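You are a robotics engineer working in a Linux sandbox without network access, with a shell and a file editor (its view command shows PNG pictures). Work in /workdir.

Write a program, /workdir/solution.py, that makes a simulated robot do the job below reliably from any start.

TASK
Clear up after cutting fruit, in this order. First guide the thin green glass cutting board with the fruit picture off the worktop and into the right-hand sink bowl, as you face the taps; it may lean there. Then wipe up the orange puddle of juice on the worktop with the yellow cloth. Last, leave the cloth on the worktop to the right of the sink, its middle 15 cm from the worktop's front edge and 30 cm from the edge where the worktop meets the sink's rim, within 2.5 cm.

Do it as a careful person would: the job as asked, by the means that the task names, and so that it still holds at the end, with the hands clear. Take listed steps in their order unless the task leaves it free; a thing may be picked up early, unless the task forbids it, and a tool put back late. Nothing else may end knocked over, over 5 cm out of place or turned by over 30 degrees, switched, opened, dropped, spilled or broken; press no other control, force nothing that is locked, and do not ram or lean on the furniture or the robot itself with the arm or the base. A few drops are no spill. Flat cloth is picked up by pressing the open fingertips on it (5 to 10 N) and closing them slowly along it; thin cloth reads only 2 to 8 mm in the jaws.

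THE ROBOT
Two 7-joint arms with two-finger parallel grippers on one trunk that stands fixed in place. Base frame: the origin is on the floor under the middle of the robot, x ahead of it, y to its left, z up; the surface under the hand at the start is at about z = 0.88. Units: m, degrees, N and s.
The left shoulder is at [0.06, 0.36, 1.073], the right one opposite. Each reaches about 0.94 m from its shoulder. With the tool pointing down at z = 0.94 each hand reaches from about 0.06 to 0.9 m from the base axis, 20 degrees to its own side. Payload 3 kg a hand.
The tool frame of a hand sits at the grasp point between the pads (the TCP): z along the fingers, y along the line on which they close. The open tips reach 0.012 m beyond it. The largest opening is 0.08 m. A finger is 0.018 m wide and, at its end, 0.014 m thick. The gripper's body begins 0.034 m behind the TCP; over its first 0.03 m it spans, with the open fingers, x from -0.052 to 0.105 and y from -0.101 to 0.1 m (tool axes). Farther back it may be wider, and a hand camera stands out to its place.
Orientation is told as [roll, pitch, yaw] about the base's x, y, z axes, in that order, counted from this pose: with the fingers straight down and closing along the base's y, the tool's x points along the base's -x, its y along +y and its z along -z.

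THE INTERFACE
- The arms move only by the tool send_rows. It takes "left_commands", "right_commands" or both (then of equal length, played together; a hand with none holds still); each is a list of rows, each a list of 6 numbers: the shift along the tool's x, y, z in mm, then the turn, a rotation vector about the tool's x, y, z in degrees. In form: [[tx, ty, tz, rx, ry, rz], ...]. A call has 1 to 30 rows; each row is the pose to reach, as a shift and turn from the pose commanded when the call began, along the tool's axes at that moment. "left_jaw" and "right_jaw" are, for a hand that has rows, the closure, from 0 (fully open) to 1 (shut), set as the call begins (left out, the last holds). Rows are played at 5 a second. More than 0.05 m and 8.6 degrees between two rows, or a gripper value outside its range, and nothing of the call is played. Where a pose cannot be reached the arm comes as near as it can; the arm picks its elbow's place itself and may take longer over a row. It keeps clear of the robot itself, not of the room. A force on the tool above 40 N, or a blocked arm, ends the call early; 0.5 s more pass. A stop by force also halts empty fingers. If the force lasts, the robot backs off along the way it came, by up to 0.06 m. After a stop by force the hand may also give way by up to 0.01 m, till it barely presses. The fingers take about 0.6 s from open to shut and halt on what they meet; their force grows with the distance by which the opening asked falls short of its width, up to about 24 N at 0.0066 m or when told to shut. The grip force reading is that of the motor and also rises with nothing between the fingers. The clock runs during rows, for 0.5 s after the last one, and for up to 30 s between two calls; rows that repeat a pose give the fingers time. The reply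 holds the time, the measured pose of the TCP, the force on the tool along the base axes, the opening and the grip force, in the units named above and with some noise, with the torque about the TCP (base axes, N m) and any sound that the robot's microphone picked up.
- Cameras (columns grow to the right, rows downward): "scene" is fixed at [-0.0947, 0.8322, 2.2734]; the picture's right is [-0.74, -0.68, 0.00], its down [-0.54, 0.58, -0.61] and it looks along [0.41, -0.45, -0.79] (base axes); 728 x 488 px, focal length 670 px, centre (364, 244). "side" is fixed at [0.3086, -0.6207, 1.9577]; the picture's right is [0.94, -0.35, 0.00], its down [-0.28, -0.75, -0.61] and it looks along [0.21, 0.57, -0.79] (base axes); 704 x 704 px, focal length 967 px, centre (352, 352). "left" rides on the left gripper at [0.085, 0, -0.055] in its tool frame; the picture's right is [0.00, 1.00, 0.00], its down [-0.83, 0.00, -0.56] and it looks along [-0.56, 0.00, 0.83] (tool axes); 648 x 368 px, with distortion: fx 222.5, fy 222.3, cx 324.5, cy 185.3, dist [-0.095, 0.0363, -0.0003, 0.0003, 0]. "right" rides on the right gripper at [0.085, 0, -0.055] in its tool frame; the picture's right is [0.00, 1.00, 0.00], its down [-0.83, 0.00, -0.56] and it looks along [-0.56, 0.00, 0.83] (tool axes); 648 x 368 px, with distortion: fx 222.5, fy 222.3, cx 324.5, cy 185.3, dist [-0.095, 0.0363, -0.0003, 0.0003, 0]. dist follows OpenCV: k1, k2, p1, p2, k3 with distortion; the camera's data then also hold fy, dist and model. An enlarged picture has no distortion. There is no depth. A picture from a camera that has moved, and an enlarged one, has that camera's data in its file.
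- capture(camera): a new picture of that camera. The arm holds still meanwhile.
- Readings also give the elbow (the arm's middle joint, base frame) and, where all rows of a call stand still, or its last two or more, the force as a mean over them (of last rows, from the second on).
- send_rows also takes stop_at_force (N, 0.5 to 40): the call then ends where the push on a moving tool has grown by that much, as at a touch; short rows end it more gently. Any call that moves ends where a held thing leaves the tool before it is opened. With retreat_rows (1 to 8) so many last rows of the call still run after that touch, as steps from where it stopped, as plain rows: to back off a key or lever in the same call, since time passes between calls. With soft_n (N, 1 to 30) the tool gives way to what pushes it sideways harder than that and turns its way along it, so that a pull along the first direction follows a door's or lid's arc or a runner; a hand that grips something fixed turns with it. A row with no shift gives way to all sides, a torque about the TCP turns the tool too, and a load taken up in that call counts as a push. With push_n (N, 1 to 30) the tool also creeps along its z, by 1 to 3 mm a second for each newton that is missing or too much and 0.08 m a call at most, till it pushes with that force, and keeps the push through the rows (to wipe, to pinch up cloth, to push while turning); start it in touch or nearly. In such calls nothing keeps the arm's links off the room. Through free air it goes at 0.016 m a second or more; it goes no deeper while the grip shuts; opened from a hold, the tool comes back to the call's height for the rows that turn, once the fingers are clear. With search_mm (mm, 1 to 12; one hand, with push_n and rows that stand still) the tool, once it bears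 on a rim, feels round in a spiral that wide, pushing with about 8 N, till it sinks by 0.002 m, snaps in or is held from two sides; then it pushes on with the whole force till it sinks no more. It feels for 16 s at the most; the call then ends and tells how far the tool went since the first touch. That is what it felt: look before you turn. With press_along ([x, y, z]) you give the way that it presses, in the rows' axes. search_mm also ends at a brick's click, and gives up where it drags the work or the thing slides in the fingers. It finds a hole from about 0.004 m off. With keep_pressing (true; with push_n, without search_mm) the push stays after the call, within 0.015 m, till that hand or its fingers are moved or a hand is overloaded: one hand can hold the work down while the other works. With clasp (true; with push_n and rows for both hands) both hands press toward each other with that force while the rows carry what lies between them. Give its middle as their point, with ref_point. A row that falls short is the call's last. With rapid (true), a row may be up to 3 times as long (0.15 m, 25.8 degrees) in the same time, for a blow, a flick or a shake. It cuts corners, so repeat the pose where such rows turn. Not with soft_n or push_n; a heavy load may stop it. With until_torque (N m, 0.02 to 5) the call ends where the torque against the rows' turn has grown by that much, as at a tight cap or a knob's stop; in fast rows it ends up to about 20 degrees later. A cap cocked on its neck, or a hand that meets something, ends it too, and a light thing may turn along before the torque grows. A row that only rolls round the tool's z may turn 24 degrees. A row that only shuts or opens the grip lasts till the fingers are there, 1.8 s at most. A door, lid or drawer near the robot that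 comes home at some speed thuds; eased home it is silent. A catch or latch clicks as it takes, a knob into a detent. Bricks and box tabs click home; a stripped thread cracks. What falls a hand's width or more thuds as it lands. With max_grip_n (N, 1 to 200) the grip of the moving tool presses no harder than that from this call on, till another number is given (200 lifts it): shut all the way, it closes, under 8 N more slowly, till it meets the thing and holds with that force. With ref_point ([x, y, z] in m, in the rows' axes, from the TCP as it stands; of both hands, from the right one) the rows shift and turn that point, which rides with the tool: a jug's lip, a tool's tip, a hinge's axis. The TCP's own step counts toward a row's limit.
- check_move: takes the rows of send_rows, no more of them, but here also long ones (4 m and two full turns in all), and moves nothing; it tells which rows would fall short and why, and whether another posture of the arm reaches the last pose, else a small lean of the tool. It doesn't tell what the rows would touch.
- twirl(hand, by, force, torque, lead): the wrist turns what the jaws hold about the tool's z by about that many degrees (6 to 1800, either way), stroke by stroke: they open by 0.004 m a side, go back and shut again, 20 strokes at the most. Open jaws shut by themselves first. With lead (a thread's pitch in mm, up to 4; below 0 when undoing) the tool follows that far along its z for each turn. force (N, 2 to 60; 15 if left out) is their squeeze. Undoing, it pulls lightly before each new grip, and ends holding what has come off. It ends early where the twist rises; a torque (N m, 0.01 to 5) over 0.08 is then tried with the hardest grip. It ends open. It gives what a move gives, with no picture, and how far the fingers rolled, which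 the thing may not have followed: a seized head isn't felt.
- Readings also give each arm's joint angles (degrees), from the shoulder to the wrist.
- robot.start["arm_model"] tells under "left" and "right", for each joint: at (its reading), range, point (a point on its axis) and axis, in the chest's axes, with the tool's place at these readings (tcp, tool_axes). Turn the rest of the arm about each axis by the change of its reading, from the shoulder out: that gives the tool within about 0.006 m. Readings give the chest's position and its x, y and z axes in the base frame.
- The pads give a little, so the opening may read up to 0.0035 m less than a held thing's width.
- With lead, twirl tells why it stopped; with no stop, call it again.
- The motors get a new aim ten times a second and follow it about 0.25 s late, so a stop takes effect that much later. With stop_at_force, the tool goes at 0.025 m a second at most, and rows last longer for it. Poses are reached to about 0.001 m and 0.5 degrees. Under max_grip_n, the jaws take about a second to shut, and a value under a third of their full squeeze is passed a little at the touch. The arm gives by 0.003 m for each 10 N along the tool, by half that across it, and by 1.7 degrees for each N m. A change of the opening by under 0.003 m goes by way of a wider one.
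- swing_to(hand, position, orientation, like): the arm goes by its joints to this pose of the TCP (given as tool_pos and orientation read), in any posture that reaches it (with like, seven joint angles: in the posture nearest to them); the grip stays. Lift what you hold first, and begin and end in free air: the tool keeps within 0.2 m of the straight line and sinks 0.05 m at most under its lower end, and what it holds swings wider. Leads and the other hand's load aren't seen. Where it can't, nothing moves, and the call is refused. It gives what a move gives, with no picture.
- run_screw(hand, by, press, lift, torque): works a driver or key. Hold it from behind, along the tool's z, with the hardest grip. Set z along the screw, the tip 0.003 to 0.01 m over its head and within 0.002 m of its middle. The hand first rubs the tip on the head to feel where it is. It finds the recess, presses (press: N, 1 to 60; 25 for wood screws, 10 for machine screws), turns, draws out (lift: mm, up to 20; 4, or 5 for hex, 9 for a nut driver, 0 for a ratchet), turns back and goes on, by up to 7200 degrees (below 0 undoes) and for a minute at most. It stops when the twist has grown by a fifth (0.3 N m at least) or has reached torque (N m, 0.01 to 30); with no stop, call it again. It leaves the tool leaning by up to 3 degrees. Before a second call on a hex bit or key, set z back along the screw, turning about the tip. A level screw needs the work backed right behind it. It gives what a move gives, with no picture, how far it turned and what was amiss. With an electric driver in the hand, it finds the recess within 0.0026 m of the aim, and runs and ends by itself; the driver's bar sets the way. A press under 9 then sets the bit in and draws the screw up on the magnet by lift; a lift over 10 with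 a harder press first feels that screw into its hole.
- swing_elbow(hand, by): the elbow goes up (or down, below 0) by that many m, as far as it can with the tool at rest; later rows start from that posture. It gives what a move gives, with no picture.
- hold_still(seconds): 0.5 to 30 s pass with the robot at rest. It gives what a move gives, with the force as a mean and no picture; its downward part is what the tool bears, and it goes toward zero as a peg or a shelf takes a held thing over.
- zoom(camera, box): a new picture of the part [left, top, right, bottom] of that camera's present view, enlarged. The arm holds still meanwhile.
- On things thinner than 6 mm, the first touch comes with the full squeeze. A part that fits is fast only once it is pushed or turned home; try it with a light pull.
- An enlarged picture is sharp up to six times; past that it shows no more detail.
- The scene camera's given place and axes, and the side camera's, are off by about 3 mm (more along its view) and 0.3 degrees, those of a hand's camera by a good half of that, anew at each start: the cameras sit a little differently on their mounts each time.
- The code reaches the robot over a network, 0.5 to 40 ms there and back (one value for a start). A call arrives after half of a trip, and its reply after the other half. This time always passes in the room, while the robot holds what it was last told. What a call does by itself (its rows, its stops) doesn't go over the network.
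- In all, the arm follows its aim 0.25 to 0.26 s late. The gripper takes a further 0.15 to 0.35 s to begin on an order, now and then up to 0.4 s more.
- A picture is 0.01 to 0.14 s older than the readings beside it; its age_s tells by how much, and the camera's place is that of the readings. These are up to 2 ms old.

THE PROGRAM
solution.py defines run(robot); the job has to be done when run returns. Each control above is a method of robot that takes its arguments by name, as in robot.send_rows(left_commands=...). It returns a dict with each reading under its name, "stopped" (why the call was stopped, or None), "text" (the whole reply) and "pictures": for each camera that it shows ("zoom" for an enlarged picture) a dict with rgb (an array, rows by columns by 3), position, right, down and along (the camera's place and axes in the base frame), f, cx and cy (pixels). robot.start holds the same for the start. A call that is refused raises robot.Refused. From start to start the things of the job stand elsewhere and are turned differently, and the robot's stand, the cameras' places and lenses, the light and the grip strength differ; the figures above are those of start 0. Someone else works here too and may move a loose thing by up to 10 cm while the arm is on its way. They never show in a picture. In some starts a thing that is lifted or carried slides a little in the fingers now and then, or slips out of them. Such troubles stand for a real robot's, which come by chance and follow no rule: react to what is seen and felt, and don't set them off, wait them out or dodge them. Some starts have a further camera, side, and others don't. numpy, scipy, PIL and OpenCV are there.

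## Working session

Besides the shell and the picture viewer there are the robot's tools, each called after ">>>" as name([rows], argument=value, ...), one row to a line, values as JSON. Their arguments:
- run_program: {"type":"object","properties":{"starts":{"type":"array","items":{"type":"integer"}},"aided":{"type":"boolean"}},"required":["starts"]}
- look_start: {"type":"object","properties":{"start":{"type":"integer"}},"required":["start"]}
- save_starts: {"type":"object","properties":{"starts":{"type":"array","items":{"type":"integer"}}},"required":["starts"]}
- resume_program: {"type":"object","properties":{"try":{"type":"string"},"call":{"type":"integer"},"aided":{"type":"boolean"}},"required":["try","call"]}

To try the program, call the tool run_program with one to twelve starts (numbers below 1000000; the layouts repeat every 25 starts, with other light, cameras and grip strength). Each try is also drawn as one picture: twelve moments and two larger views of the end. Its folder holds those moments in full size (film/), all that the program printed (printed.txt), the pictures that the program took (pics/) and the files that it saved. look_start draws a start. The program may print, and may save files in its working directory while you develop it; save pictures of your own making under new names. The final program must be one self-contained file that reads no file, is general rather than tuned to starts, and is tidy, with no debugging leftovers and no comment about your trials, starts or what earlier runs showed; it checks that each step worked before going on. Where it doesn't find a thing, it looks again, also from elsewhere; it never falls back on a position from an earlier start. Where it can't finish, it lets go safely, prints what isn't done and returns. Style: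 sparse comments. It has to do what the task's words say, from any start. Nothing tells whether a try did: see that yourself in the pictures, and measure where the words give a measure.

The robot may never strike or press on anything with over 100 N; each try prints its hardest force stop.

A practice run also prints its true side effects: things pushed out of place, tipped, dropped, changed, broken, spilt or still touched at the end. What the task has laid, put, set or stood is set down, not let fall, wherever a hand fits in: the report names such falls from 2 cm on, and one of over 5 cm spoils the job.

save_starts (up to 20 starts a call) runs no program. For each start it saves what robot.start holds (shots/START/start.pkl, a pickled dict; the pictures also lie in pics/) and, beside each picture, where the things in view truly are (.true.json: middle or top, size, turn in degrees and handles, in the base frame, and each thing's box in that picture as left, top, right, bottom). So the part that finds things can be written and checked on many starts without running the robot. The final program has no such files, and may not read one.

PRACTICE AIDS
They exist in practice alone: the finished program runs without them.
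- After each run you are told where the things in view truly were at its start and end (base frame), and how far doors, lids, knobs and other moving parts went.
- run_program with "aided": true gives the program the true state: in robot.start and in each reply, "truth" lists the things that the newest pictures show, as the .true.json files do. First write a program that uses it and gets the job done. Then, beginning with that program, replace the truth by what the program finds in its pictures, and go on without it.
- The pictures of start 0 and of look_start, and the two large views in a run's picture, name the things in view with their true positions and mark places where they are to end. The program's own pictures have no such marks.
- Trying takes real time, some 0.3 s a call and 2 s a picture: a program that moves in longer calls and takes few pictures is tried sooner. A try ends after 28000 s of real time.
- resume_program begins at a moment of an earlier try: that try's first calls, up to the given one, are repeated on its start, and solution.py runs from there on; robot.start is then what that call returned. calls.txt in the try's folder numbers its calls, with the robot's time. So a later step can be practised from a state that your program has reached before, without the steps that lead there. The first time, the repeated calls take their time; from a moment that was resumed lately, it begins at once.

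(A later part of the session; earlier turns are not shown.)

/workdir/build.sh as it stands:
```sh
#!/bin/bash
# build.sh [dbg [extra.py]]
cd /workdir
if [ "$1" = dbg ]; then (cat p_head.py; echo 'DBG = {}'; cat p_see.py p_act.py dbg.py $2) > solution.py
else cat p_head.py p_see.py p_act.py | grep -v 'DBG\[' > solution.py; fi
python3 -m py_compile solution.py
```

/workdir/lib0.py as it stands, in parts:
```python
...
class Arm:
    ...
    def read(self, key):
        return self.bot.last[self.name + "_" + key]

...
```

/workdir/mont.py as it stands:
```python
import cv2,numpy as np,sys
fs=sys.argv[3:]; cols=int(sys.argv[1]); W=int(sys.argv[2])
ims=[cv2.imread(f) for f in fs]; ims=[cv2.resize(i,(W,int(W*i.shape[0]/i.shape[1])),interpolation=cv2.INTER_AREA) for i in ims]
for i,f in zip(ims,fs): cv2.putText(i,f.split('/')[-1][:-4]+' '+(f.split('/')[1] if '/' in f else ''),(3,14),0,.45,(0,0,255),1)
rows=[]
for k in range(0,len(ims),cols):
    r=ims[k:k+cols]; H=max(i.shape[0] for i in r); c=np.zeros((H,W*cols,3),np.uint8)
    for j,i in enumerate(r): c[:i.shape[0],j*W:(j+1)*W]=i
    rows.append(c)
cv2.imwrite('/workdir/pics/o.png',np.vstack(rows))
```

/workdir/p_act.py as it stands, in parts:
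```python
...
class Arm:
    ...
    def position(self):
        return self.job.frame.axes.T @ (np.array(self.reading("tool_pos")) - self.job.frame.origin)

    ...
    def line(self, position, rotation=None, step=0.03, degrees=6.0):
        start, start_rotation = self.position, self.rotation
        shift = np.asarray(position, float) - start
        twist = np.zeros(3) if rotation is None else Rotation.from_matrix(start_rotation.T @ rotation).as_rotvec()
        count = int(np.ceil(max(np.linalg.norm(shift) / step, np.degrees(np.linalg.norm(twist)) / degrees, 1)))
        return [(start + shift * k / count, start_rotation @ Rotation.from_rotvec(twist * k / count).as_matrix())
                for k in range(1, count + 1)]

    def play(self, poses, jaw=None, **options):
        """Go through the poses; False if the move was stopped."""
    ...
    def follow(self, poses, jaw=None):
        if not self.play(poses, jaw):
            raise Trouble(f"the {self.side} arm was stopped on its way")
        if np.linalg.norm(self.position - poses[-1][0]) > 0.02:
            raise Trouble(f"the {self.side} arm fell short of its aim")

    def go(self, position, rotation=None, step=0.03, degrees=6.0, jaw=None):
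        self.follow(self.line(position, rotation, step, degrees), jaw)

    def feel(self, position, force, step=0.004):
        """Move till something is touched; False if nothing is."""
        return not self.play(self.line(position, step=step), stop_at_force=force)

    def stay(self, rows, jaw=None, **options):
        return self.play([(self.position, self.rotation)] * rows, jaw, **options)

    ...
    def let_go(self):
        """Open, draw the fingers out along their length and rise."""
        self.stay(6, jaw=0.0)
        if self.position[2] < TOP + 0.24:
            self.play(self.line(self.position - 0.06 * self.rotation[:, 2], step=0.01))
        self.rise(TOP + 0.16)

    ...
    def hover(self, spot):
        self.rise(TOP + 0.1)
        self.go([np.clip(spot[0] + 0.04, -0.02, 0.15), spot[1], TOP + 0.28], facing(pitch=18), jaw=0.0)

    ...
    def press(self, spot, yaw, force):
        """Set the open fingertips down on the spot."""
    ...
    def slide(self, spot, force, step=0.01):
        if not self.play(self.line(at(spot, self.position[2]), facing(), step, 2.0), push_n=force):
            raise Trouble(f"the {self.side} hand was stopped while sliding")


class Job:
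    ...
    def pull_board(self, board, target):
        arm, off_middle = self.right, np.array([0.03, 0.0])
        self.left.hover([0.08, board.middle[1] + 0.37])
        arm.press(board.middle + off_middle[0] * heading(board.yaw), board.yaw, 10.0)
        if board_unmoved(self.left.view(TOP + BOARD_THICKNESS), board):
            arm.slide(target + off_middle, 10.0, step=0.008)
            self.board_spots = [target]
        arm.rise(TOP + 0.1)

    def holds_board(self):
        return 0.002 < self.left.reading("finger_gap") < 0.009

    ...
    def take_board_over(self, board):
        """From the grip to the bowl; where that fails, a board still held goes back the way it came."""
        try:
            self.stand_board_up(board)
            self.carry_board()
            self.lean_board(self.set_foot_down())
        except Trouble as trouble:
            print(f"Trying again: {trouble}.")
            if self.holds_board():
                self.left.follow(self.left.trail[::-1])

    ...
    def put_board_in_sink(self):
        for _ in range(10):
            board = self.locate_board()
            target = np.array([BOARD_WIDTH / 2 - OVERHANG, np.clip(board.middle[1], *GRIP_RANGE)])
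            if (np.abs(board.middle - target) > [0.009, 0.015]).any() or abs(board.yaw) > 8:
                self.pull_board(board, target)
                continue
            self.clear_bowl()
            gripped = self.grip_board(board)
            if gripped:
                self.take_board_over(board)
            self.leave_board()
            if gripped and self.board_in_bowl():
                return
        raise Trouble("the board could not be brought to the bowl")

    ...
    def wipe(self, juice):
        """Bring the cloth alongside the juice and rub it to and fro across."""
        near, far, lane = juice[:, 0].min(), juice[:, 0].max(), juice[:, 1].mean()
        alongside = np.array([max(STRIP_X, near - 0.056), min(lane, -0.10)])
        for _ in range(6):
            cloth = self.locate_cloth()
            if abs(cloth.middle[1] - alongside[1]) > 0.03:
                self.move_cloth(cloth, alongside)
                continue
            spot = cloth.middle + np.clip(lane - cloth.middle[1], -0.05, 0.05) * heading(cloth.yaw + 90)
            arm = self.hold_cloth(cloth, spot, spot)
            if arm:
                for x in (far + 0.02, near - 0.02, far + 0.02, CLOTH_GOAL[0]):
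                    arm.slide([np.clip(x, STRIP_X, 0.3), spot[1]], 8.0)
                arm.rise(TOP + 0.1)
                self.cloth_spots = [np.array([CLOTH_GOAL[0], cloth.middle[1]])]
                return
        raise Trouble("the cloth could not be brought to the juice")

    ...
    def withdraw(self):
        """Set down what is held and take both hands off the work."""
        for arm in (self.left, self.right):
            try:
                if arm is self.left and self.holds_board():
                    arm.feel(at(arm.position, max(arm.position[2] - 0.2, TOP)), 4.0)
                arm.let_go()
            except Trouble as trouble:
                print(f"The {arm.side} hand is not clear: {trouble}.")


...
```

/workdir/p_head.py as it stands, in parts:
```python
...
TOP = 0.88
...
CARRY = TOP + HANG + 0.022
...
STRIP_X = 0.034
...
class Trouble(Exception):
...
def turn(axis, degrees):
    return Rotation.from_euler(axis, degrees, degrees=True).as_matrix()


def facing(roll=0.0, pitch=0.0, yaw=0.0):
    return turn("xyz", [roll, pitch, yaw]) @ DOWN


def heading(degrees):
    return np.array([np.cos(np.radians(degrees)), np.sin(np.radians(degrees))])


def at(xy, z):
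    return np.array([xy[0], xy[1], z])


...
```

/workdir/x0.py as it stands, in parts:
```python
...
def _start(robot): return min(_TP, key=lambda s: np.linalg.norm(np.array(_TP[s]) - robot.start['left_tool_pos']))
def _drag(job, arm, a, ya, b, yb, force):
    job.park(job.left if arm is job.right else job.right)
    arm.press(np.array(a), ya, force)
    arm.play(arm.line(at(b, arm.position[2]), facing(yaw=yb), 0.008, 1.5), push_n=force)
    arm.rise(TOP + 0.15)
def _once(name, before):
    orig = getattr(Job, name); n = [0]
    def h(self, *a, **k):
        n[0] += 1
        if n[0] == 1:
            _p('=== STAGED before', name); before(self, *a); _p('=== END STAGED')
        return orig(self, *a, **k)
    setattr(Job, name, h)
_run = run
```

>>> save_starts(starts=[52,53,54,55,56,57,58,59,60,61,62,63,64,65,66,67,68,69,70,71])

```text
shots/52: start.pkl, pics/000_scene.true.json, pics/000_right.true.json, pics/000_left.true.json, pics/000_side.true.json
shots/53: start.pkl, pics/000_scene.true.json, pics/000_right.true.json, pics/000_left.true.json, pics/000_side.true.json
shots/54: start.pkl, pics/000_scene.true.json, pics/000_right.true.json, pics/000_left.true.json, pics/000_side.true.json
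shots/55: start.pkl, pics/000_scene.true.json, pics/000_right.true.json, pics/000_left.true.json, pics/000_side.true.json
shots/56: start.pkl, pics/000_scene.true.json, pics/000_right.true.json, pics/000_left.true.json, pics/000_side.true.json
shots/57: start.pkl, pics/000_scene.true.json, pics/000_right.true.json, pics/000_left.true.json, pics/000_side.true.json
shots/58: start.pkl, pics/000_scene.true.json, pics/000_right.true.json, pics/000_left.true.json, pics/000_side.true.json
shots/59: start.pkl, pics/000_scene.true.json, pics/000_right.true.json, pics/000_left.true.json, pics/000_side.true.json
shots/60: start.pkl, pics/000_scene.true.json, pics/000_right.true.json, pics/000_left.true.json, pics/000_side.true.json
shots/61: start.pkl, pics/000_scene.true.json, pics/000_right.true.json, pics/000_left.true.json, pics/000_side.true.json
shots/62: start.pkl, pics/000_scene.true.json, pics/000_right.true.json, pics/000_left.true.json, pics/000_side.true.json
shots/63: start.pkl, pics/000_scene.true.json, pics/000_right.true.json, pics/000_left.true.json, pics/000_side.true.json
shots/64: start.pkl, pics/000_scene.true.json, pics/000_right.true.json, pics/000_left.true.json, pics/000_side.true.json
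shots/65: start.pkl, pics/000_scene.true.json, pics/000_right.true.json, pics/000_left.true.json, pics/000_side.true.json
shots/66: start.pkl, pics/000_scene.true.json, pics/000_right.true.json, pics/000_left.true.json, pics/000_side.true.json
shots/67: start.pkl, pics/000_scene.true.json, pics/000_right.true.json, pics/000_left.true.json, pics/000_side.true.json
shots/68: start.pkl, pics/000_scene.true.json, pics/000_right.true.json, pics/000_left.true.json, pics/000_side.true.json
shots/69: start.pkl, pics/000_scene.true.json, pics/000_right.true.json, pics/000_left.true.json, pics/000_side.true.json
shots/70: start.pkl, pics/000_scene.true.json, pics/000_right.true.json, pics/000_left.true.json, pics/000_side.true.json
shots/71: start.pkl, pics/000_scene.true.json, pics/000_right.true.json, pics/000_left.true.json, pics/000_side.true.json
```

```bash
cd /workdir; grep -n -i "40\b.*N\|force" runs/020_start0/trace.txt | cut -c1-330 | head -12; sed -n '/=== STAGED/,/locate_cloth/p' runs/020_start0/trace.txt | sed 's/<put_board_in_sink//; s/np.float64//g' | cut -c1-170
```

```text
21:15 17 r _drag<<lambda><h [0.1371, -0.3096, 0.8962] [-0.0, -0.1, 0.4] [0.5, -0.8, 1.0] [0.04, -0.01, 0.04] 0.0797 0.1 STOP stopped in row 2 (right hand): the force on the tool passed its limit at 40 N (the readings are from after the stop); the commande
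=== STAGED before pull_board
10 9 l go<park<_drag [0.09, 0.2206, 1.1599] [0.0, 18.4, 0.2] [-0.5, -0.2, -0.2] [0.04, 0.0, 0.01] 0.08 0.0 
11 11 r go<press<_drag [0.1346, -0.3117, 0.96] [-0.2, 0.3, -0.3] [-0.1, -0.7, -0.3] [-0.02, 0.04, 0.02] 0.0801 0.0 
12 12 r go<press<_drag [0.1347, -0.3096, 0.92] [0.1, 0.1, 0.2] [-0.4, 0.2, -0.1] [0.0, -0.03, 0.03] 0.0801 0.0 
13 14 r feel<press<_drag [0.1371, -0.3114, 0.8962] [0.0, 0.1, 0.1] [-0.4, -0.0, 0.6] [-0.01, 0.0, -0.02] 0.0801 0.1 STOP
14 16 r stay<press<_drag [0.1371, -0.3113, 0.8962] [0.0, 0.0, 0.1] [-5.2, -2.6, 14.1] [-0.08, 0.11, 0.01] 0.0801 0.0 
15 17 r _drag<<lambda><h [0.1371, -0.3096, 0.8962] [-0.0, -0.1, 0.4] [0.5, -0.8, 1.0] [0.04, -0.01, 0.04] 0.0797 0.1 STOP stopped in row 2 (right hand): the force on the 
16 18 r rise<_drag<<lambda> [0.1362, -0.3106, 1.0294] [-0.1, -0.1, 0.4] [0.6, -0.1, -0.1] [0.02, 0.0, 0.01] 0.0799 0.1 
=== END STAGED
17 20 l go<hover<pull_board [0.1191, 0.0549, 1.1585] [-0.1, 18.2, 0.2] [0.4, 0.5, 0.4] [-0.03, 0.01, -0.02] 0.08 0.1 
18 21 r go<press<pull_board [0.1634, -0.314, 0.9605] [-0.1, -0.1, 0.0] [0.0, -0.2, 0.4] [-0.01, -0.03, 0.01] 0.0799 0.1 
19 22 r go<press<pull_board [0.1633, -0.3157, 0.9215] [0.3, 0.3, 0.0] [-0.5, -0.4, -0.1] [0.0, 0.0, -0.04] 0.0799 0.1 
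20 24 r feel<press<pull_board [0.1624, -0.3137, 0.8962] [0.2, 0.3, -0.1] [0.4, 0.6, 0.3] [-0.04, -0.01, 0.01] 0.0799 0.0 STOP
21 25 r stay<press<pull_board [0.1625, -0.3134, 0.896] [0.0, 0.0, -0.1] [-5.4, 0.1, 9.8] [-0.15, 0.07, -0.04] 0.0799 0.1 
22 pic left pull_board<h
     board_unmoved True 
23 28 r slide<pull_board<h [0.1011, -0.3149, 0.8962] [-0.0, -0.2, 0.0] [3.5, 0.2, 9.2] [-0.12, 0.02, 0.16] 0.0801 0.1 
24 29 r rise<pull_board<h [0.0991, -0.3158, 0.9734] [0.2, 0.1, -0.1] [-0.3, 0.5, -0.2] [0.0, 0.0, 0.03] 0.0801 0.0 
25 31 r go<hover<look_at [0.1071, -0.314, 1.1625] [0.0, 18.0, 0.2] [0.8, -1.2, -0.2] [0.0, -0.01, -0.01] 0.0801 0.0 
26 pic right look_at<search<locate_board
     find_board ([0.0848, -0.3157], -1.9, (0.344), (0.248)) {'board': (array([1.  , 1.  , 1.  , 1.02]), (0.985))}
27 32 l go<hover<pull_board [0.1198, 0.0542, 1.1599] [-0.2, 18.1, 0.1] [1.0, 0.2, 0.0] [0.0, 0.02, 0.0] 0.08 0.0 
28 34 r go<press<pull_board [0.1153, -0.317, 0.9573] [-0.1, -0.3, -2.0] [-0.0, 0.8, 0.9] [-0.01, -0.04, 0.0] 0.0801 0.0 
29 34 r go<press<pull_board [0.1159, -0.3173, 0.9215] [0.2, 0.1, -2.0] [1.0, -0.4, 0.6] [0.0, 0.0, -0.01] 0.0801 0.1 
30 37 r feel<press<pull_board [0.1142, -0.317, 0.8965] [0.2, 0.0, -2.0] [-0.0, 0.3, 0.6] [0.01, 0.01, 0.0] 0.08 0.0 STOP
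31 38 r stay<press<pull_board [0.1141, -0.3171, 0.8963] [0.0, 0.0, -1.9] [-1.0, 0.2, 9.4] [-0.2, 0.09, 0.03] 0.0797 0.0 
32 pic left pull_board<h
     board_unmoved True 
33 39 r slide<pull_board<h [0.0997, -0.3157, 0.8962] [0.0, 0.0, -0.1] [3.3, 1.7, 10.4] [-0.44, 0.0, 0.07] 0.0797 0.0 
34 40 r rise<pull_board<h [0.0982, -0.3162, 0.9749] [0.0, 0.3, -0.1] [-0.7, 0.3, 0.4] [0.0, 0.01, 0.0] 0.0799 0.0 
35 42 r go<hover<look_at [0.1053, -0.3149, 1.1594] [0.0, 17.7, 0.1] [0.1, -0.3, 0.4] [0.01, 0.0, 0.03] 0.0799 0.0 
36 pic right look_at<search<locate_board
     find_board ([0.0721, -0.3146], -1.1, (0.344), (0.248)) {'board': (array([0.84, 1.  , 0.99, 1.01]), (0.985))}
37 44 l go<hover<look_at [0.12, 0.1982, 1.1604] [-0.3, 18.1, 0.1] [-0.6, -0.2, 0.0] [-0.03, -0.01, 0.0] 0.08 0.1 
38 pic left look_at<search<locate_cloth
```

```bash
cd /workdir && for s in 1 2 4; do echo "--- $s"; grep "find_board\|find_cloth\|unmoved\|find_juice\|STAGED" runs/020_start$s/trace.txt | sed 's/np.float64//g; s/{.*//; s/  */ /g' | tr '\n' ';' | cut -c1-1300; echo; done; echo "--- 3"; grep -A9 "STAGED" runs/020_start3/trace.txt | sed 's/<put_board_in_sink//' | cut -c1-150; grep "find_board" runs/020_start3/trace.txt | cut -c1-60
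```

```text
--- 1
 find_board ([0.1303, -0.3146], -0.0, (0.344), (0.248)) ; board_unmoved True ; find_board ([0.0702, -0.3147], -0.2, (0.343), (0.248)) ; find_cloth ([0.0831, 0.1955], 0.0, 0.28, 0.087) ; cloth_unmoved True ; find_cloth ([0.0395, 0.2005], -1.4, 0.278, 0.086) ;=== STAGED before grip_board;=== END STAGED; board_unmoved False ; find_board ([0.0821, -0.3318], -3.0, (0.343), (0.248)) ; board_unmoved True ; find_board ([0.0741, -0.3258], -2.6, (0.343), (0.248)) ; find_cloth ([0.0397, 0.2004], -1.7, 0.278, 0.085) ; board_unmoved True ; board_unmoved True ; find_juice (1891, [0.09, -0.104], [0.154, -0.017]) ; find_cloth ([0.0398, 0.2011], -1.7, 0.278, 0.086) ; cloth_unmoved True ; find_cloth ([0.0337, -0.1015], 0.3, 0.278, 0.085) ; cloth_unmoved True ; find_cloth ([0.1509, -0.1035], 0.3, 0.276, 0.087) ; cloth_unmoved True ; find_cloth ([0.1435, -0.2968], 0.3, 0.276, 0.087) ; find_juice None ; find_juice None ; find_cloth ([0.1442, -0.297], 0.7, 0.276, 0.086) ;

--- 2
 find_board ([0.1384, -0.3066], 0.4, (0.353), (0.255)) ; board_unmoved True ; find_board ([0.0706, -0.3069], 0.3, (0.35), (0.253)) ; find_cloth ([0.0827, 0.1934], 0.0, 0.279, 0.087) ;=== STAGED before hold_cloth;=== END STAGED; cloth_unmoved False ; find_cloth ([0.0632, 0.1071], 10.5, 0.277, 0.089) ; board_unmoved True ; board_unmoved True ; find_juice (1028, [0.085, -0.094], [0.151, -0.035]) ; find_cloth ([0.064, 0.1082], 10.4, 0.277, 0.088) ; cloth_unmoved True ; find_cloth ([0.037, -0.0912], -0.8, 0.276, 0.085) ; cloth_unmoved True ; find_cloth ([0.1432, -0.0787], -10.8, 0.256, 0.111) ; cloth_unmoved True ; find_cloth ([0.1471, -0.291], 0.8, 0.259, 0.115) ; cloth_unmoved True ; find_cloth ([0.1466, -0.292], 0.4, 0.258, 0.114) ; find_juice None ; find_juice None ; find_cloth ([0.1473, -0.2923], 0.8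, 0.258, 0.115) ;

--- 4
 find_board ([0.1379, -0.3131], 0.4, (0.349), (0.252)) ; board_unmoved True ; find_board ([0.0707, -0.3134], -0.3, (0.346), (0.249)) ; find_cloth ([0.0823, 0.1959], -1.5, 0.281, 0.087) ; cloth_unmoved True ; find_cloth ([0.0406, 0.1995], 2.1, 0.28, 0.086) ; board_unmoved True ; board_unmoved True ; find_juice (1952, [0.092, -0.105], [0.158, -0.018]) ;=== STAGED before wipe;=== END STAGED; find_cloth ([0.0409, 0.2914], -1.0, 0.28, 0.086) ; cloth_unmoved True ; find_cloth ([0.0372, -0.1008], 0.0, 0.279, 0.085) ; cloth_unmoved True ; find_cloth ([0.1504, -0.1007], 0.7, 0.276, 0.088) ; cloth_unmoved True ; find_cloth ([0.1511, -0.2969], 0.4, 0.278, 0.087) ; find_juice None ; find_juice None ; find_cloth ([0.1522, -0.2969], 0.7, 0.278, 0.088) ;

--- 3
=== STAGED before set_foot_down
48 86 l take_board_over [0.1867, 0.0524, 1.1263] [0.1, -0.1, -9.0] [0.2, 0.3, -8.9] [0.01, -0.04, -0.04] 0.0039 23.0 
49 93 l take_board_over [0.1454, -0.2794, 1.126] [-0.2, 0.2, -87.9] [-0.4, 0.4, -8.6] [-0.01, 0.02, -0.01] 0.0039 22.9 
50 100 l take_board_over [-0.0246, -0.3142, 0.9294] [77.8, 0.0, -89.8] [-1.1, -0.4, -5.8] [-0.11, 0.15, -0.06] 0.0039 23.0 
51 101 l take_board_over [-0.0286, -0.3165, 0.882] [90.3, 0.0, -89.7] [1.0, 1.9, 0.2] [0.03, 0.26, -0.16] 0.0039 23.4 
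52 104 l stay<let_go<leave_board [-0.0285, -0.3168, 0.8817] [90.1, 0.0, -89.7] [-1.3, 0.3, 0.3] [-0.01, -0.01, 0.02] 0.08 0.0 
53 105 l let_go<leave_board [-0.088, -0.3153, 0.8825] [90.1, -0.1, -89.8] [0.0, 0.9, -0.6] [-0.05, 0.02, 0.01] 0.08 0.2 
54 107 l rise<let_go<leave_board [-0.0877, -0.3151, 1.0398] [89.9, 0.0, -89.7] [-0.3, -0.4, 0.1] [-0.02, -0.04, 0.02] 0.08 0.0 
55 111 l go<leave_board [-0.0204, -0.0215, 1.0999] [0.2, -0.6, -90.3] [-0.3, -0.2, -0.4] [0.02, 0.01, 0.0] 0.08 0.1 
56 114 l go<park<leave_board [0.0889, 0.222, 1.1628] [0.3, 18.0, 0.5] [0.2, 1.0, 0.2] [0.02, -0.01, 0.04] 0.08 0.0 
     find_board ([0.134, -0.3142], -0.3, np.float64(0.347), 
     find_board ([0.0706, -0.3148], 0.2, np.float64(0.346), 
     find_board ([0.0701, -0.3155], 0.8, np.float64(0.346), 
```

View /workdir/runs/020_start2/film.png

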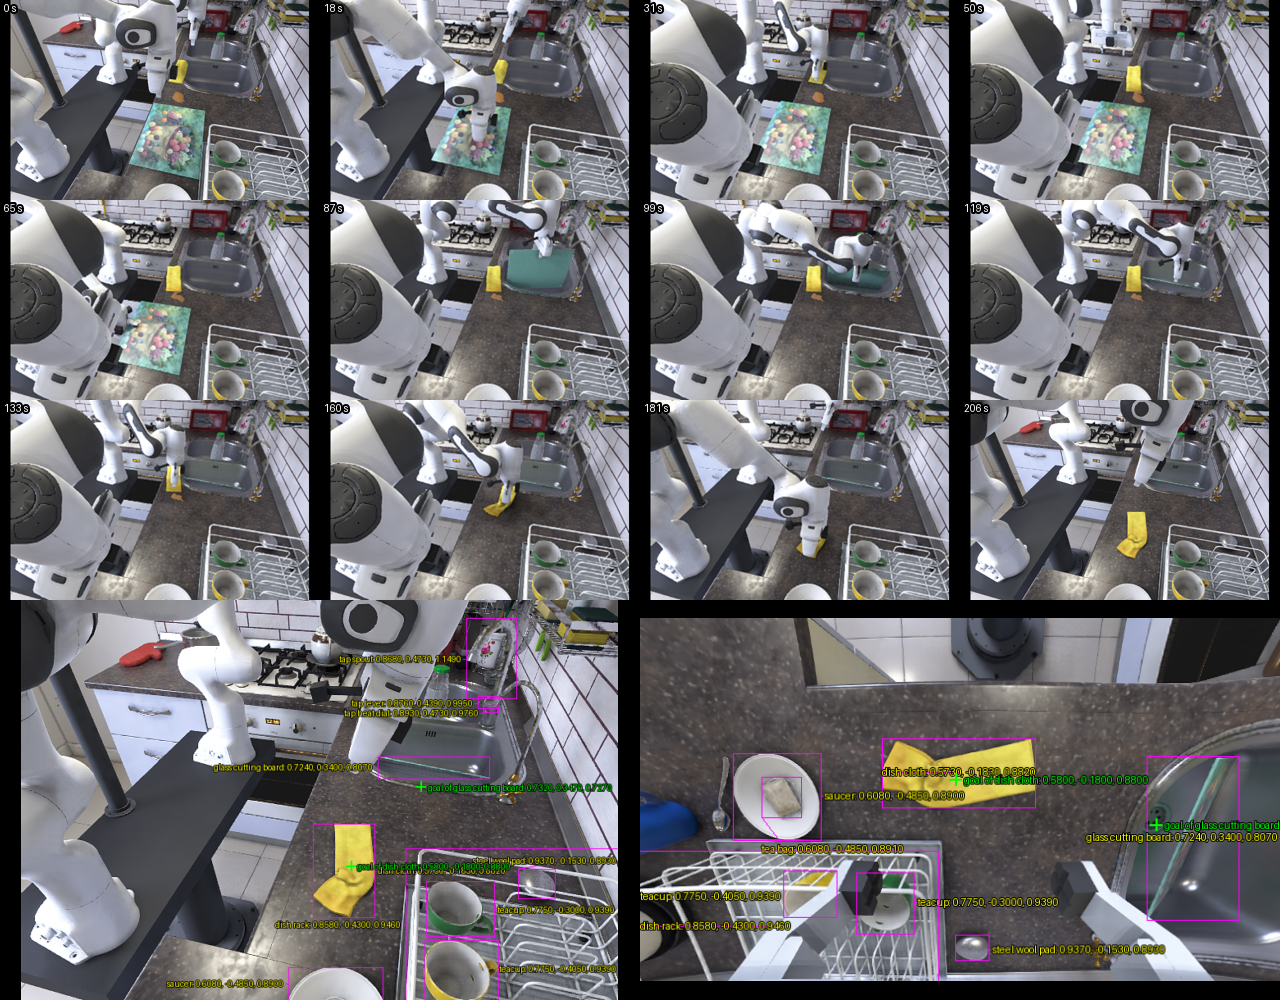

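```bash
cd /workdir && python3 - <<'E'
s=open('p_act.py').read()
def rep(a,b):
    global s
    assert s.count(a)==1,(a,s.count(a)); s=s.replace(a,b)
rep('''        if not self.play(self.line(at(spot, self.position[2]), facing(), step, 2.0), push_n=force):
            raise Trouble(f"the {self.side} hand was stopped while sliding")
''','''        return self.play(self.line(at(spot, self.position[2]), facing(), step, 2.0), push_n=force)
''')
rep('''    def feel(self, position''','''    def retrace(self):
        way = self.trail[::-1]
        self.follow(self.line(*way[0]) + way[1:])

    def feel(self, position''')
rep("self.left.follow(self.left.trail[::-1])","self.left.retrace()")
rep('''        arm, off_middle = self.right, np.array([0.03, 0.0])
        self.left.hover([0.08, board.middle[1] + 0.37])
        arm.press(board.middle + off_middle[0] * heading(board.yaw), board.yaw, 10.0)
''','''        """Slide the board's middle to the target; a skew board is drawn by the end that lies farther back."""
        arm, off_middle = self.right, np.array([0.03, np.clip(-0.005 * board.yaw, -0.09, 0.09)])
        self.left.hover([0.08, board.middle[1] + off_middle[1] + 0.37])
        arm.press(board.middle + turn("z", board.yaw)[:2, :2] @ off_middle, board.yaw, 10.0)
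''')
rep("abs(board.yaw) > 8:","abs(board.yaw) > 10:")
rep('''                    arm.slide([np.clip(x, STRIP_X, 0.3), spot[1]], 8.0)
''','''                    if not arm.slide([np.clip(x, STRIP_X, 0.3), spot[1]], 8.0):
                        break
''')
rep('''        """Set down what is held and take both hands off the work."""
        for arm in (self.left, self.right):
            try:
                if arm is self.left and self.holds_board():
                    arm.feel(at(arm.position, max(arm.position[2] - 0.2, TOP)), 4.0)
                arm.let_go()
''','''        for arm in (self.left, self.right):
            try:
                if arm is self.left and self.holds_board() and arm.position[2] > TOP + 0.01:
                    raise Trouble("the board could not be laid back and would fall if let go")
                arm.let_go()
''')
open('p_act.py','w').write(s)
E
cat > x1.py <<'E'
def _skew(j, *a):
    _drag(j, j.right, (0.135, -0.42), 0, (0.075, -0.40), -15, 10)
    _drag(j, j.right, (0.10, -0.30), -15, (0.10, -0.235), -20, 10)
def _slid(j, *a):
    L = j.left
    L.feel(L.position - [0, 0, 0.03], 3.0); L.stay(4, jaw=0.85); L.go(L.position + [0, 0, 0.014], step=0.003); L.stay(6, jaw=1.0); L.go(at(L.position, CARRY), step=0.005)
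def _slip1(j, *a):
    j.left.go([0.17, -0.22, CARRY], facing(yaw=-80), step=0.015, degrees=3.0)
    j.left.stay(1, jaw=0.9); j.left.go(j.left.position + [-0.004, 0, 0.04]); j.left.stay(5, jaw=1.0)
def _slip2(j, *a):
    j.left.stay(1, jaw=0.9); j.left.stay(5, jaw=1.0); raise Trouble('staged slip')
def run(robot):
    s = _start(robot); print('case', s)
    if s == 0: _once('pull_board', _skew)
    if s == 1: _once('carry_board', _slid)
    if s == 2: _once('carry_board', _slip1)
    if s == 3: _once('set_foot_down', _slip2)
    _run(robot)
E
cat x0.py x1.py > x.py; ./build.sh dbg x.py
```

```text
(no output)
```

>>> run_program(starts=[0,1,2,3])

```text
start 0: the program ran to its end; ended at 223 s after 135 calls; force stops 1, the hardest at 40 N; side effects: none; picture: runs/022_start0/film.png
truly, at the start (base frame, m): glass cutting board middle [0.615, -0.141, 0.882], turned -90.0 degrees; right sink bowl top [0.782, 0.396, 0.727], turned -90.0 degrees; dish cloth middle [0.563, 0.371, 0.882]; sink side worktop top [0.65, -0.12, 0.88], turned -90.0 degrees; teacup middle [0.825, -0.25, 0.939], turned -20.0 degrees; teacup middle [0.825, -0.355, 0.939], turned 25.0 degrees; tea bag middle [0.658, -0.435, 0.891]; saucer middle [0.658, -0.435, 0.89], turned -90.0 degrees; tap spout middle [0.918, 0.523, 1.149], turned to 0.0 degrees (shut 0.0, open -100.0); tap lever middle [0.926, 0.489, 0.995], turned to -0.0 degrees (shut 0.0, open 25.0); dish rack middle [0.908, -0.38, 0.946], turned -90.0 degrees; drip tray middle [0.908, -0.38, 0.886], turned -90.0 degrees; tap heat dial middle [0.944, 0.523, 0.976], turned to 0.0 degrees (shut -40.0, open 40.0); steel wool pad middle [0.987, -0.103, 0.893]; teaspoon middle [0.655, -0.545, 0.887], turned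 -18.0 degrees; sponge middle [1.012, 0.244, 1.262]
truly, at the end (base frame, m): glass cutting board middle [0.777, 0.389, 0.808], turned -2.0 degrees; right sink bowl top [0.782, 0.396, 0.727], turned -90.0 degrees; dish cloth middle [0.627, -0.124, 0.882]; sink side worktop top [0.65, -0.12, 0.88], turned -90.0 degrees; teacup middle [0.825, -0.25, 0.939], turned -20.0 degrees; tap spout middle [0.918, 0.523, 1.149], turned to 0.0 degrees (shut 0.0, open -100.0); teacup middle [0.825, -0.355, 0.939], turned 25.0 degrees; tap lever middle [0.926, 0.489, 0.995], turned to -0.0 degrees (shut 0.0, open 25.0); tea bag middle [0.658, -0.435, 0.891]; saucer middle [0.658, -0.435, 0.89], turned -90.0 degrees; tap heat dial middle [0.944, 0.523, 0.976], turned to 0.0 degrees (shut -40.0, open 40.0); right burner knob middle [0.383, 0.698, 0.9], turned to 0.0 degrees (shut 0.0, open 180.0); dish rack middle [0.908, -0.38, 0.946], turned -90.0 degrees; steel wool pad middle [0.987, -0.103, 0.893]; green bottle lid middle [0.795, 0.747, 0.996], turned -90.0 degrees
truly, parts that move: tap spout turns from 0 (shut) to -100 (open) degrees: 0 at the start, 0 to 0 on the way, 0 at the end; tap lever turns from 0 (shut) to 25 (open) degrees: -0 at the start, -0 to -0 on the way, -0 at the end; tap heat dial turns from -40 (shut) to 40 (open) degrees: 0 at the start, 0 to 0 on the way, 0 at the end; filter tap handle turns from 0 (shut) to 90 (open) degrees: 0 at the start, 0 to 0 on the way, 0 at the end; right burner knob turns from 0 (shut) to 180 (open) degrees: 0 at the start, 0 to 0 on the way, 0 at the end; pan cupboard door turns from 0 (shut) to 95 (open) degrees: 0 at the start, 0 to 0 on the way, 0 at the end; back burner knob turns from 0 (shut) to 180 (open) degrees: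 0 at the start, 0 to 0 on the way, 0 at the end; oven temperature dial turns from 0 (shut) to 260 (open) degrees: -0 at the start, -0 to -0 on the way, -0 at the end
case 0
Done: the board is in the bowl, the juice is wiped up and the cloth lies at its place.

start 1: the program ran to its end; ended at 197 s after 117 calls; force stops 0; side effects: none; picture: runs/022_start1/film.png
truly, at the start (base frame, m): glass cutting board middle [0.565, -0.141, 0.882], turned -90.0 degrees; right sink bowl top [0.732, 0.396, 0.727], turned -90.0 degrees; dish cloth middle [0.513, 0.371, 0.882]; sink side worktop top [0.6, -0.12, 0.88], turned -90.0 degrees; teacup middle [0.775, -0.25, 0.939], turned -20.0 degrees; tap spout middle [0.868, 0.523, 1.149], turned to 0.0 degrees (shut 0.0, open -100.0); teacup middle [0.775, -0.355, 0.939], turned 25.0 degrees; tap lever middle [0.876, 0.489, 0.995], turned to -0.0 degrees (shut 0.0, open 25.0)
truly, at the end (base frame, m): glass cutting board middle [0.724, 0.388, 0.807], turned -3.0 degrees; right sink bowl top [0.732, 0.396, 0.727], turned -90.0 degrees; dish cloth middle [0.576, -0.126, 0.881]; sink side worktop top [0.6, -0.12, 0.88], turned -90.0 degrees; teacup middle [0.775, -0.25, 0.939], turned -20.0 degrees; tap spout middle [0.868, 0.523, 1.149], turned to 0.0 degrees (shut 0.0, open -100.0); teacup middle [0.775, -0.355, 0.939], turned 25.0 degrees; tap lever middle [0.876, 0.489, 0.995], turned to -0.0 degrees (shut 0.0, open 25.0); tea bag middle [0.608, -0.435, 0.891]; saucer middle [0.608, -0.435, 0.89], turned -90.0 degrees; tap heat dial middle [0.894, 0.523, 0.976], turned to 0.0 degrees (shut -40.0, open 40.0); dish rack middle [0.858, -0.38, 0.946], turned -90.0 degrees; steel wool pad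 middle [0.937, -0.103, 0.893]; green bottle lid middle [0.745, 0.747, 0.996], turned -90.0 degrees
truly, parts that move: tap spout turns from 0 (shut) to -100 (open) degrees: 0 at the start, 0 to 0 on the way, 0 at the end; tap lever turns from 0 (shut) to 25 (open) degrees: -0 at the start, -0 to -0 on the way, -0 at the end; filter tap handle turns from 0 (shut) to 90 (open) degrees: 0 at the start, 0 to 0 on the way, 0 at the end; tap heat dial turns from -40 (shut) to 40 (open) degrees: 0 at the start, 0 to 0 on the way, 0 at the end; pan cupboard door turns from 0 (shut) to 95 (open) degrees: 0 at the start, 0 to 0 on the way, 0 at the end; right burner knob turns from 0 (shut) to 180 (open) degrees: 0 at the start, 0 to 0 on the way, 0 at the end; oven temperature dial turns from 0 (shut) to 260 (open) degrees: -0 at the start, -0 to -0 on the way, -0 at the end; sink cupboard door turns from 0 (shut) to 100 (open) degrees: 0 at the start, 0 to 0 on the way, 0 at the end
case 1
Done: the board is in the bowl, the juice is wiped up and the cloth lies at its place.

start 2: the program ran to its end; ended at 95 s after 68 calls; force stops 0; side effects: yellow cloth was laid on the spill, not wiped over it; picture: runs/022_start2/film.png
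truly, at the start (base frame, m): glass cutting board middle [0.565, -0.191, 0.882], turned -90.0 degrees; right sink bowl top [0.732, 0.347, 0.727], turned -90.0 degrees; dish cloth middle [0.513, 0.321, 0.882]; sink side worktop top [0.6, -0.17, 0.88], turned -90.0 degrees; teacup middle [0.775, -0.3, 0.939], turned -20.0 degrees; tap spout middle [0.868, 0.473, 1.149], turned to 0.0 degrees (shut 0.0, open -100.0); tap lever middle [0.876, 0.439, 0.995], turned to -0.0 degrees (shut 0.0, open 25.0); tap heat dial middle [0.893, 0.473, 0.976], turned to 0.0 degrees (shut -40.0, open 40.0); teacup middle [0.775, -0.405, 0.939], turned 25.0 degrees; tea bag middle [0.608, -0.485, 0.891]; saucer middle [0.608, -0.485, 0.89], turned -90.0 degrees; green bottle lid middle [0.745, 0.697, 0.996], turned -90.0 degrees; large sponge middle [0.962, 0.398, 1.267]; wire basket middle [0.982, 0.302, 1.345], turned -90.0 degrees; sponge middle [0.962, 0.194, 1.262]; filter tap handle middle [0.917, 0.091, 0.925], turned to 0.0 degrees (shut 0.0, open 90.0)
truly, at the end (base frame, m): glass cutting board middle [0.599, -0.106, 1.006], turned -80.0 degrees; right sink bowl top [0.732, 0.347, 0.727], turned -90.0 degrees; dish cloth middle [0.468, 0.321, 0.882]; sink side worktop top [0.6, -0.17, 0.88], turned -90.0 degrees; tap spout middle [0.868, 0.473, 1.149], turned to 0.0 degrees (shut 0.0, open -100.0); tap lever middle [0.876, 0.439, 0.995], turned to -0.0 degrees (shut 0.0, open 25.0); teacup middle [0.775, -0.3, 0.939], turned -20.0 degrees; right burner knob middle [0.333, 0.648, 0.9], turned to 0.0 degrees (shut 0.0, open 180.0); green bottle lid middle [0.745, 0.697, 0.996], turned -90.0 degrees; tap heat dial middle [0.893, 0.473, 0.976], turned to 0.0 degrees (shut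 -40.0, open 40.0)
truly, parts that move: tap spout turns from 0 (shut) to -100 (open) degrees: 0 at the start, 0 to 0 on the way, 0 at the end; tap lever turns from 0 (shut) to 25 (open) degrees: -0 at the start, -0 to -0 on the way, -0 at the end; tap heat dial turns from -40 (shut) to 40 (open) degrees: 0 at the start, 0 to 0 on the way, 0 at the end; filter tap handle turns from 0 (shut) to 90 (open) degrees: 0 at the start, 0 to 0 on the way, 0 at the end; right burner knob turns from 0 (shut) to 180 (open) degrees: 0 at the start, 0 to 0 on the way, 0 at the end; sink cupboard door turns from 0 (shut) to 100 (open) degrees: 0 at the start, 0 to 0 on the way, 0 at the end; pan cupboard door turns from 0 (shut) to 95 (open) degrees: 0 at the start, 0 to 0 on the way, 0 at the end
case 2
Trying again: the board slipped out of the fingers.
Stopped: the board was not found lying on the worktop. Not done: putting the board in the bowl, wiping up the juice, laying the cloth at its place.

start 3: the program ran to its end; ended at 165 s after 98 calls; force stops 0; side effects: none; picture: runs/022_start3/film.png
truly, at the start (base frame, m): glass cutting board middle [0.565, -0.141, 0.882], turned -90.0 degrees; right sink bowl top [0.732, 0.396, 0.727], turned -90.0 degrees; dish cloth middle [0.513, 0.371, 0.882]; sink side worktop top [0.6, -0.12, 0.88], turned -90.0 degrees; teacup middle [0.775, -0.25, 0.939], turned -20.0 degrees; tap spout middle [0.868, 0.523, 1.149], turned to 0.0 degrees (shut 0.0, open -100.0); teacup middle [0.775, -0.355, 0.939], turned 25.0 degrees; tap lever middle [0.876, 0.489, 0.995], turned to -0.0 degrees (shut 0.0, open 25.0); tea bag middle [0.608, -0.435, 0.891]; saucer middle [0.608, -0.435, 0.89], turned -90.0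 degrees; steel wool pad middle [0.937, -0.103, 0.893]
truly, at the end (base frame, m): glass cutting board middle [0.709, 0.357, 0.82], turned -27.0 degrees; right sink bowl top [0.732, 0.396, 0.727], turned -90.0 degrees; dish cloth middle [0.581, -0.125, 0.881]; sink side worktop top [0.6, -0.12, 0.88], turned -90.0 degrees; teacup middle [0.775, -0.25, 0.939], turned -20.0 degrees; teacup middle [0.775, -0.355, 0.939], turned 25.0 degrees; tap spout middle [0.868, 0.523, 1.149], turned to 0.0 degrees (shut 0.0, open -100.0); tap lever middle [0.876, 0.489, 0.995], turned to -0.0 degrees (shut 0.0, open 25.0); tea bag middle [0.608, -0.435, 0.891]; saucer middle [0.608, -0.435, 0.89], turned -90.0 degrees; tap heat dial middle [0.894, 0.523, 0.976], turned to 0.0 degrees (shut -40.0, open 40.0); dish rack middle [0.858, -0.38, 0.946], turned -90.0 degrees; steel wool pad middle [0.937, -0.103, 0.893]; green bottle lid middle [0.745, 0.747, 0.996], turned -90.0 degrees
truly, parts that move: tap spout turns from 0 (shut) to -100 (open) degrees: 0 at the start, 0 to 0 on the way, 0 at the end; tap lever turns from 0 (shut) to 25 (open) degrees: -0 at the start, -0 to -0 on the way, -0 at the end; right burner knob turns from 0 (shut) to 180 (open) degrees: 0 at the start, 0 to 0 on the way, 0 at the end; filter tap handle turns from 0 (shut) to 90 (open) degrees: 0 at the start, 0 to 0 on the way, 0 at the end; tap heat dial turns from -40 (shut) to 40 (open) degrees: 0 at the start, 0 to 0 on the way, 0 at the end; pan cupboard door turns from 0 (shut) to 95 (open) degrees: 0 at the start, 0 to 0 on the way, 0 at the end; sink cupboard door turns from 0 (shut) to 100 (open) degrees: 0 at the start, 0 to 0 on the way, 0 at the end; oven temperature dial turns from 0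 (shut) to 260 (open) degrees: -0 at the start, -0 to -0 on the way, -0 at the end
case 3
Trying again: staged slip.
Done: the board is in the bowl, the juice is wiped up and the cloth lies at its place.
```

```bash
cd /workdir; sed -n '/=== STAGED/,/locate_cloth/p' runs/022_start0/trace.txt | sed 's/<put_board_in_sink//; s/np.float64//g' | grep -v "go<\|rise<\| pic " | cut -c1-150; grep "40 N" runs/022_start0/trace.txt | cut -c1-220; echo; sed -n '/=== STAGED/,/locate_board/p' runs/022_start2/trace.txt | sed 's/<put_board_in_sink//; s/np.float64//g' | cut -c1-140
```

```text
=== STAGED before pull_board
13 16 r feel<press<_drag [0.1367, -0.4202, 0.8962] [0.0, -0.3, -0.2] [-0.6, 0.4, 0.1] [0.04, 0.01, 0.01] 0.0801 0.1 STOP
14 17 r stay<press<_drag [0.1367, -0.42, 0.8961] [0.0, -0.3, -0.2] [-4.1, -0.6, 10.8] [0.03, 0.14, 0.02] 0.08 0.0 
15 19 r _drag<_skew<h [0.078, -0.4013, 0.8962] [0.0, -0.5, -14.9] [5.1, -2.4, 10.1] [-0.09, 0.01, 0.03] 0.08 0.0 
20 26 r feel<press<_drag [0.1001, -0.2984, 0.8961] [0.0, 0.0, -15.1] [1.2, -0.3, -0.2] [-0.04, 0.01, 0.02] 0.0801 0.0 STOP
21 28 r stay<press<_drag [0.1001, -0.2984, 0.8961] [0.0, 0.0, -15.1] [-3.5, -2.5, 10.7] [-0.1, 0.1, -0.01] 0.0801 0.1 
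22 29 r _drag<_skew<h [0.1016, -0.2738, 0.8963] [0.0, 0.1, -17.4] [-0.5, -0.0, 0.1] [-0.01, 0.01, 0.02] 0.0801 0.1 STOP stopped in row 5 (right hand):
=== END STAGED
27 37 r feel<press<pull_board [0.1638, -0.3132, 0.8962] [-0.0, -0.2, 0.1] [-0.7, -0.1, 0.3] [-0.03, 0.0, -0.01] 0.0801 0.0 STOP
28 38 r stay<press<pull_board [0.1638, -0.3132, 0.8961] [-0.0, -0.3, 0.2] [-3.8, -2.0, 10.8] [-0.1, 0.15, -0.01] 0.08 0.0 
     board_unmoved False 
     find_board ([0.1037, -0.2858], -8.2, (0.343), (0.248)) {'board': (array([0.84, 1.  , 0.99, 1.  ]), (0.984))}
36 48 r feel<press<pull_board [0.1403, -0.2489, 0.896] [0.0, -0.2, -8.1] [0.1, -0.7, 0.4] [0.0, 0.01, -0.03] 0.0801 0.1 STOP
37 49 r stay<press<pull_board [0.1404, -0.2486, 0.896] [-0.0, -0.3, -8.1] [-0.3, 0.2, 8.7] [-0.08, 0.09, -0.03] 0.0801 0.1 
     board_unmoved True 
39 51 r slide<pull_board<h [0.0992, -0.2451, 0.896] [0.0, -0.1, 0.3] [3.9, 0.8, 8.9] [-0.3, 0.02, 0.12] 0.08 0.0 
     find_board ([0.0723, -0.2847], -5.9, (0.344), (0.248)) {'board': (array([0.86, 1.  , 0.98, 1.  ]), (0.985))}
22 29 r _drag<_skew<h [0.1016, -0.2738, 0.8963] [0.0, 0.1, -17.4] [-0.5, -0.0, 0.1] [-0.01, 0.01, 0.02] 0.0801 0.1 STOP stopped in row 5 (right hand): the force on the tool passed its limit at 40 N (the readings are from

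=== STAGED before carry_board
42 69 l go<_slip1<h [0.1704, -0.2205, 1.1246] [-0.3, 0.1, -80.1] [-0.6, -0.8, -9.0] [0.07, -0.03, -0.02] 0.0041 29.2 
43 70 l stay<_slip1<h [0.1703, -0.2201, 1.1256] [-0.3, 0.0, -80.1] [-0.5, 0.1, 0.9] [0.03, -0.02, 0.0] 0.0083 0.1 
44 71 l go<_slip1<h [0.1664, -0.2202, 1.166] [-0.3, 0.0, -80.1] [-0.6, -0.1, 0.1] [0.0, 0.01, 0.0] 0.0083 0.0 
45 72 l stay<_slip1<h [0.1663, -0.2202, 1.1658] [-0.3, 0.0, -80.1] [-1.0, -0.7, 0.0] [-0.01, -0.02, 0.02] 0.0 23.0 
=== END STAGED
46 75 l stay<let_go<leave_board [0.1663, -0.2201, 1.1658] [-0.3, 0.0, -80.1] [0.3, -0.3, 0.1] [0.01, -0.02, -0.01] 0.0795 0.0 
47 75 l go<leave_board [0.1606, -0.22, 1.1653] [-0.3, 0.0, -80.1] [0.4, -0.4, -0.5] [-0.04, 0.01, -0.01] 0.0795 0.1 
48 79 l go<park<leave_board [0.0897, 0.2193, 1.1602] [-0.1, 18.2, 0.2] [0.5, -0.3, 0.1] [0.03, 0.01, -0.03] 0.0795 0.1 
49 80 l go<hover<look_at [0.1496, 0.18, 1.1589] [0.0, 17.9, -0.3] [-0.4, 0.9, 1.0] [0.03, -0.07, 0.04] 0.0795 0.1 
50 pic left look_at<board_in_bowl
     green_in_bowl False {'inbowl': (0.0)}
51 82 l go<hover<look_at [0.0895, 0.26, 1.16] [-0.1, 17.9, -0.2] [-0.7, -0.3, 0.4] [-0.01, 0.01, -0.01] 0.0795 0.1 
52 pic left look_at<board_in_bowl
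     green_in_bowl False {'inbowl': (0.0)}
53 84 r go<hover<look_at [0.1093, -0.3049, 1.1598] [0.0, 18.0, 0.1] [-0.3, -0.2, 0.1] [0.03, 0.02, -0.01] 0.08 0.0 
54 pic right look_at<search<locate_board
```

```bash
cd /workdir && ls runs/022_start2/film | tr '\n' ' '; python3 mont.py 3 420 $(ls runs/022_start2/film/* | sed -n '8,13p')
```

```text
00_0s.png 01_6s.png 02_17s.png 03_23s.png 04_35s.png 05_42s.png 06_58s.png 07_64s.png 08_75s.png 09_82s.png 10_94s.png 11_95s.png 
```

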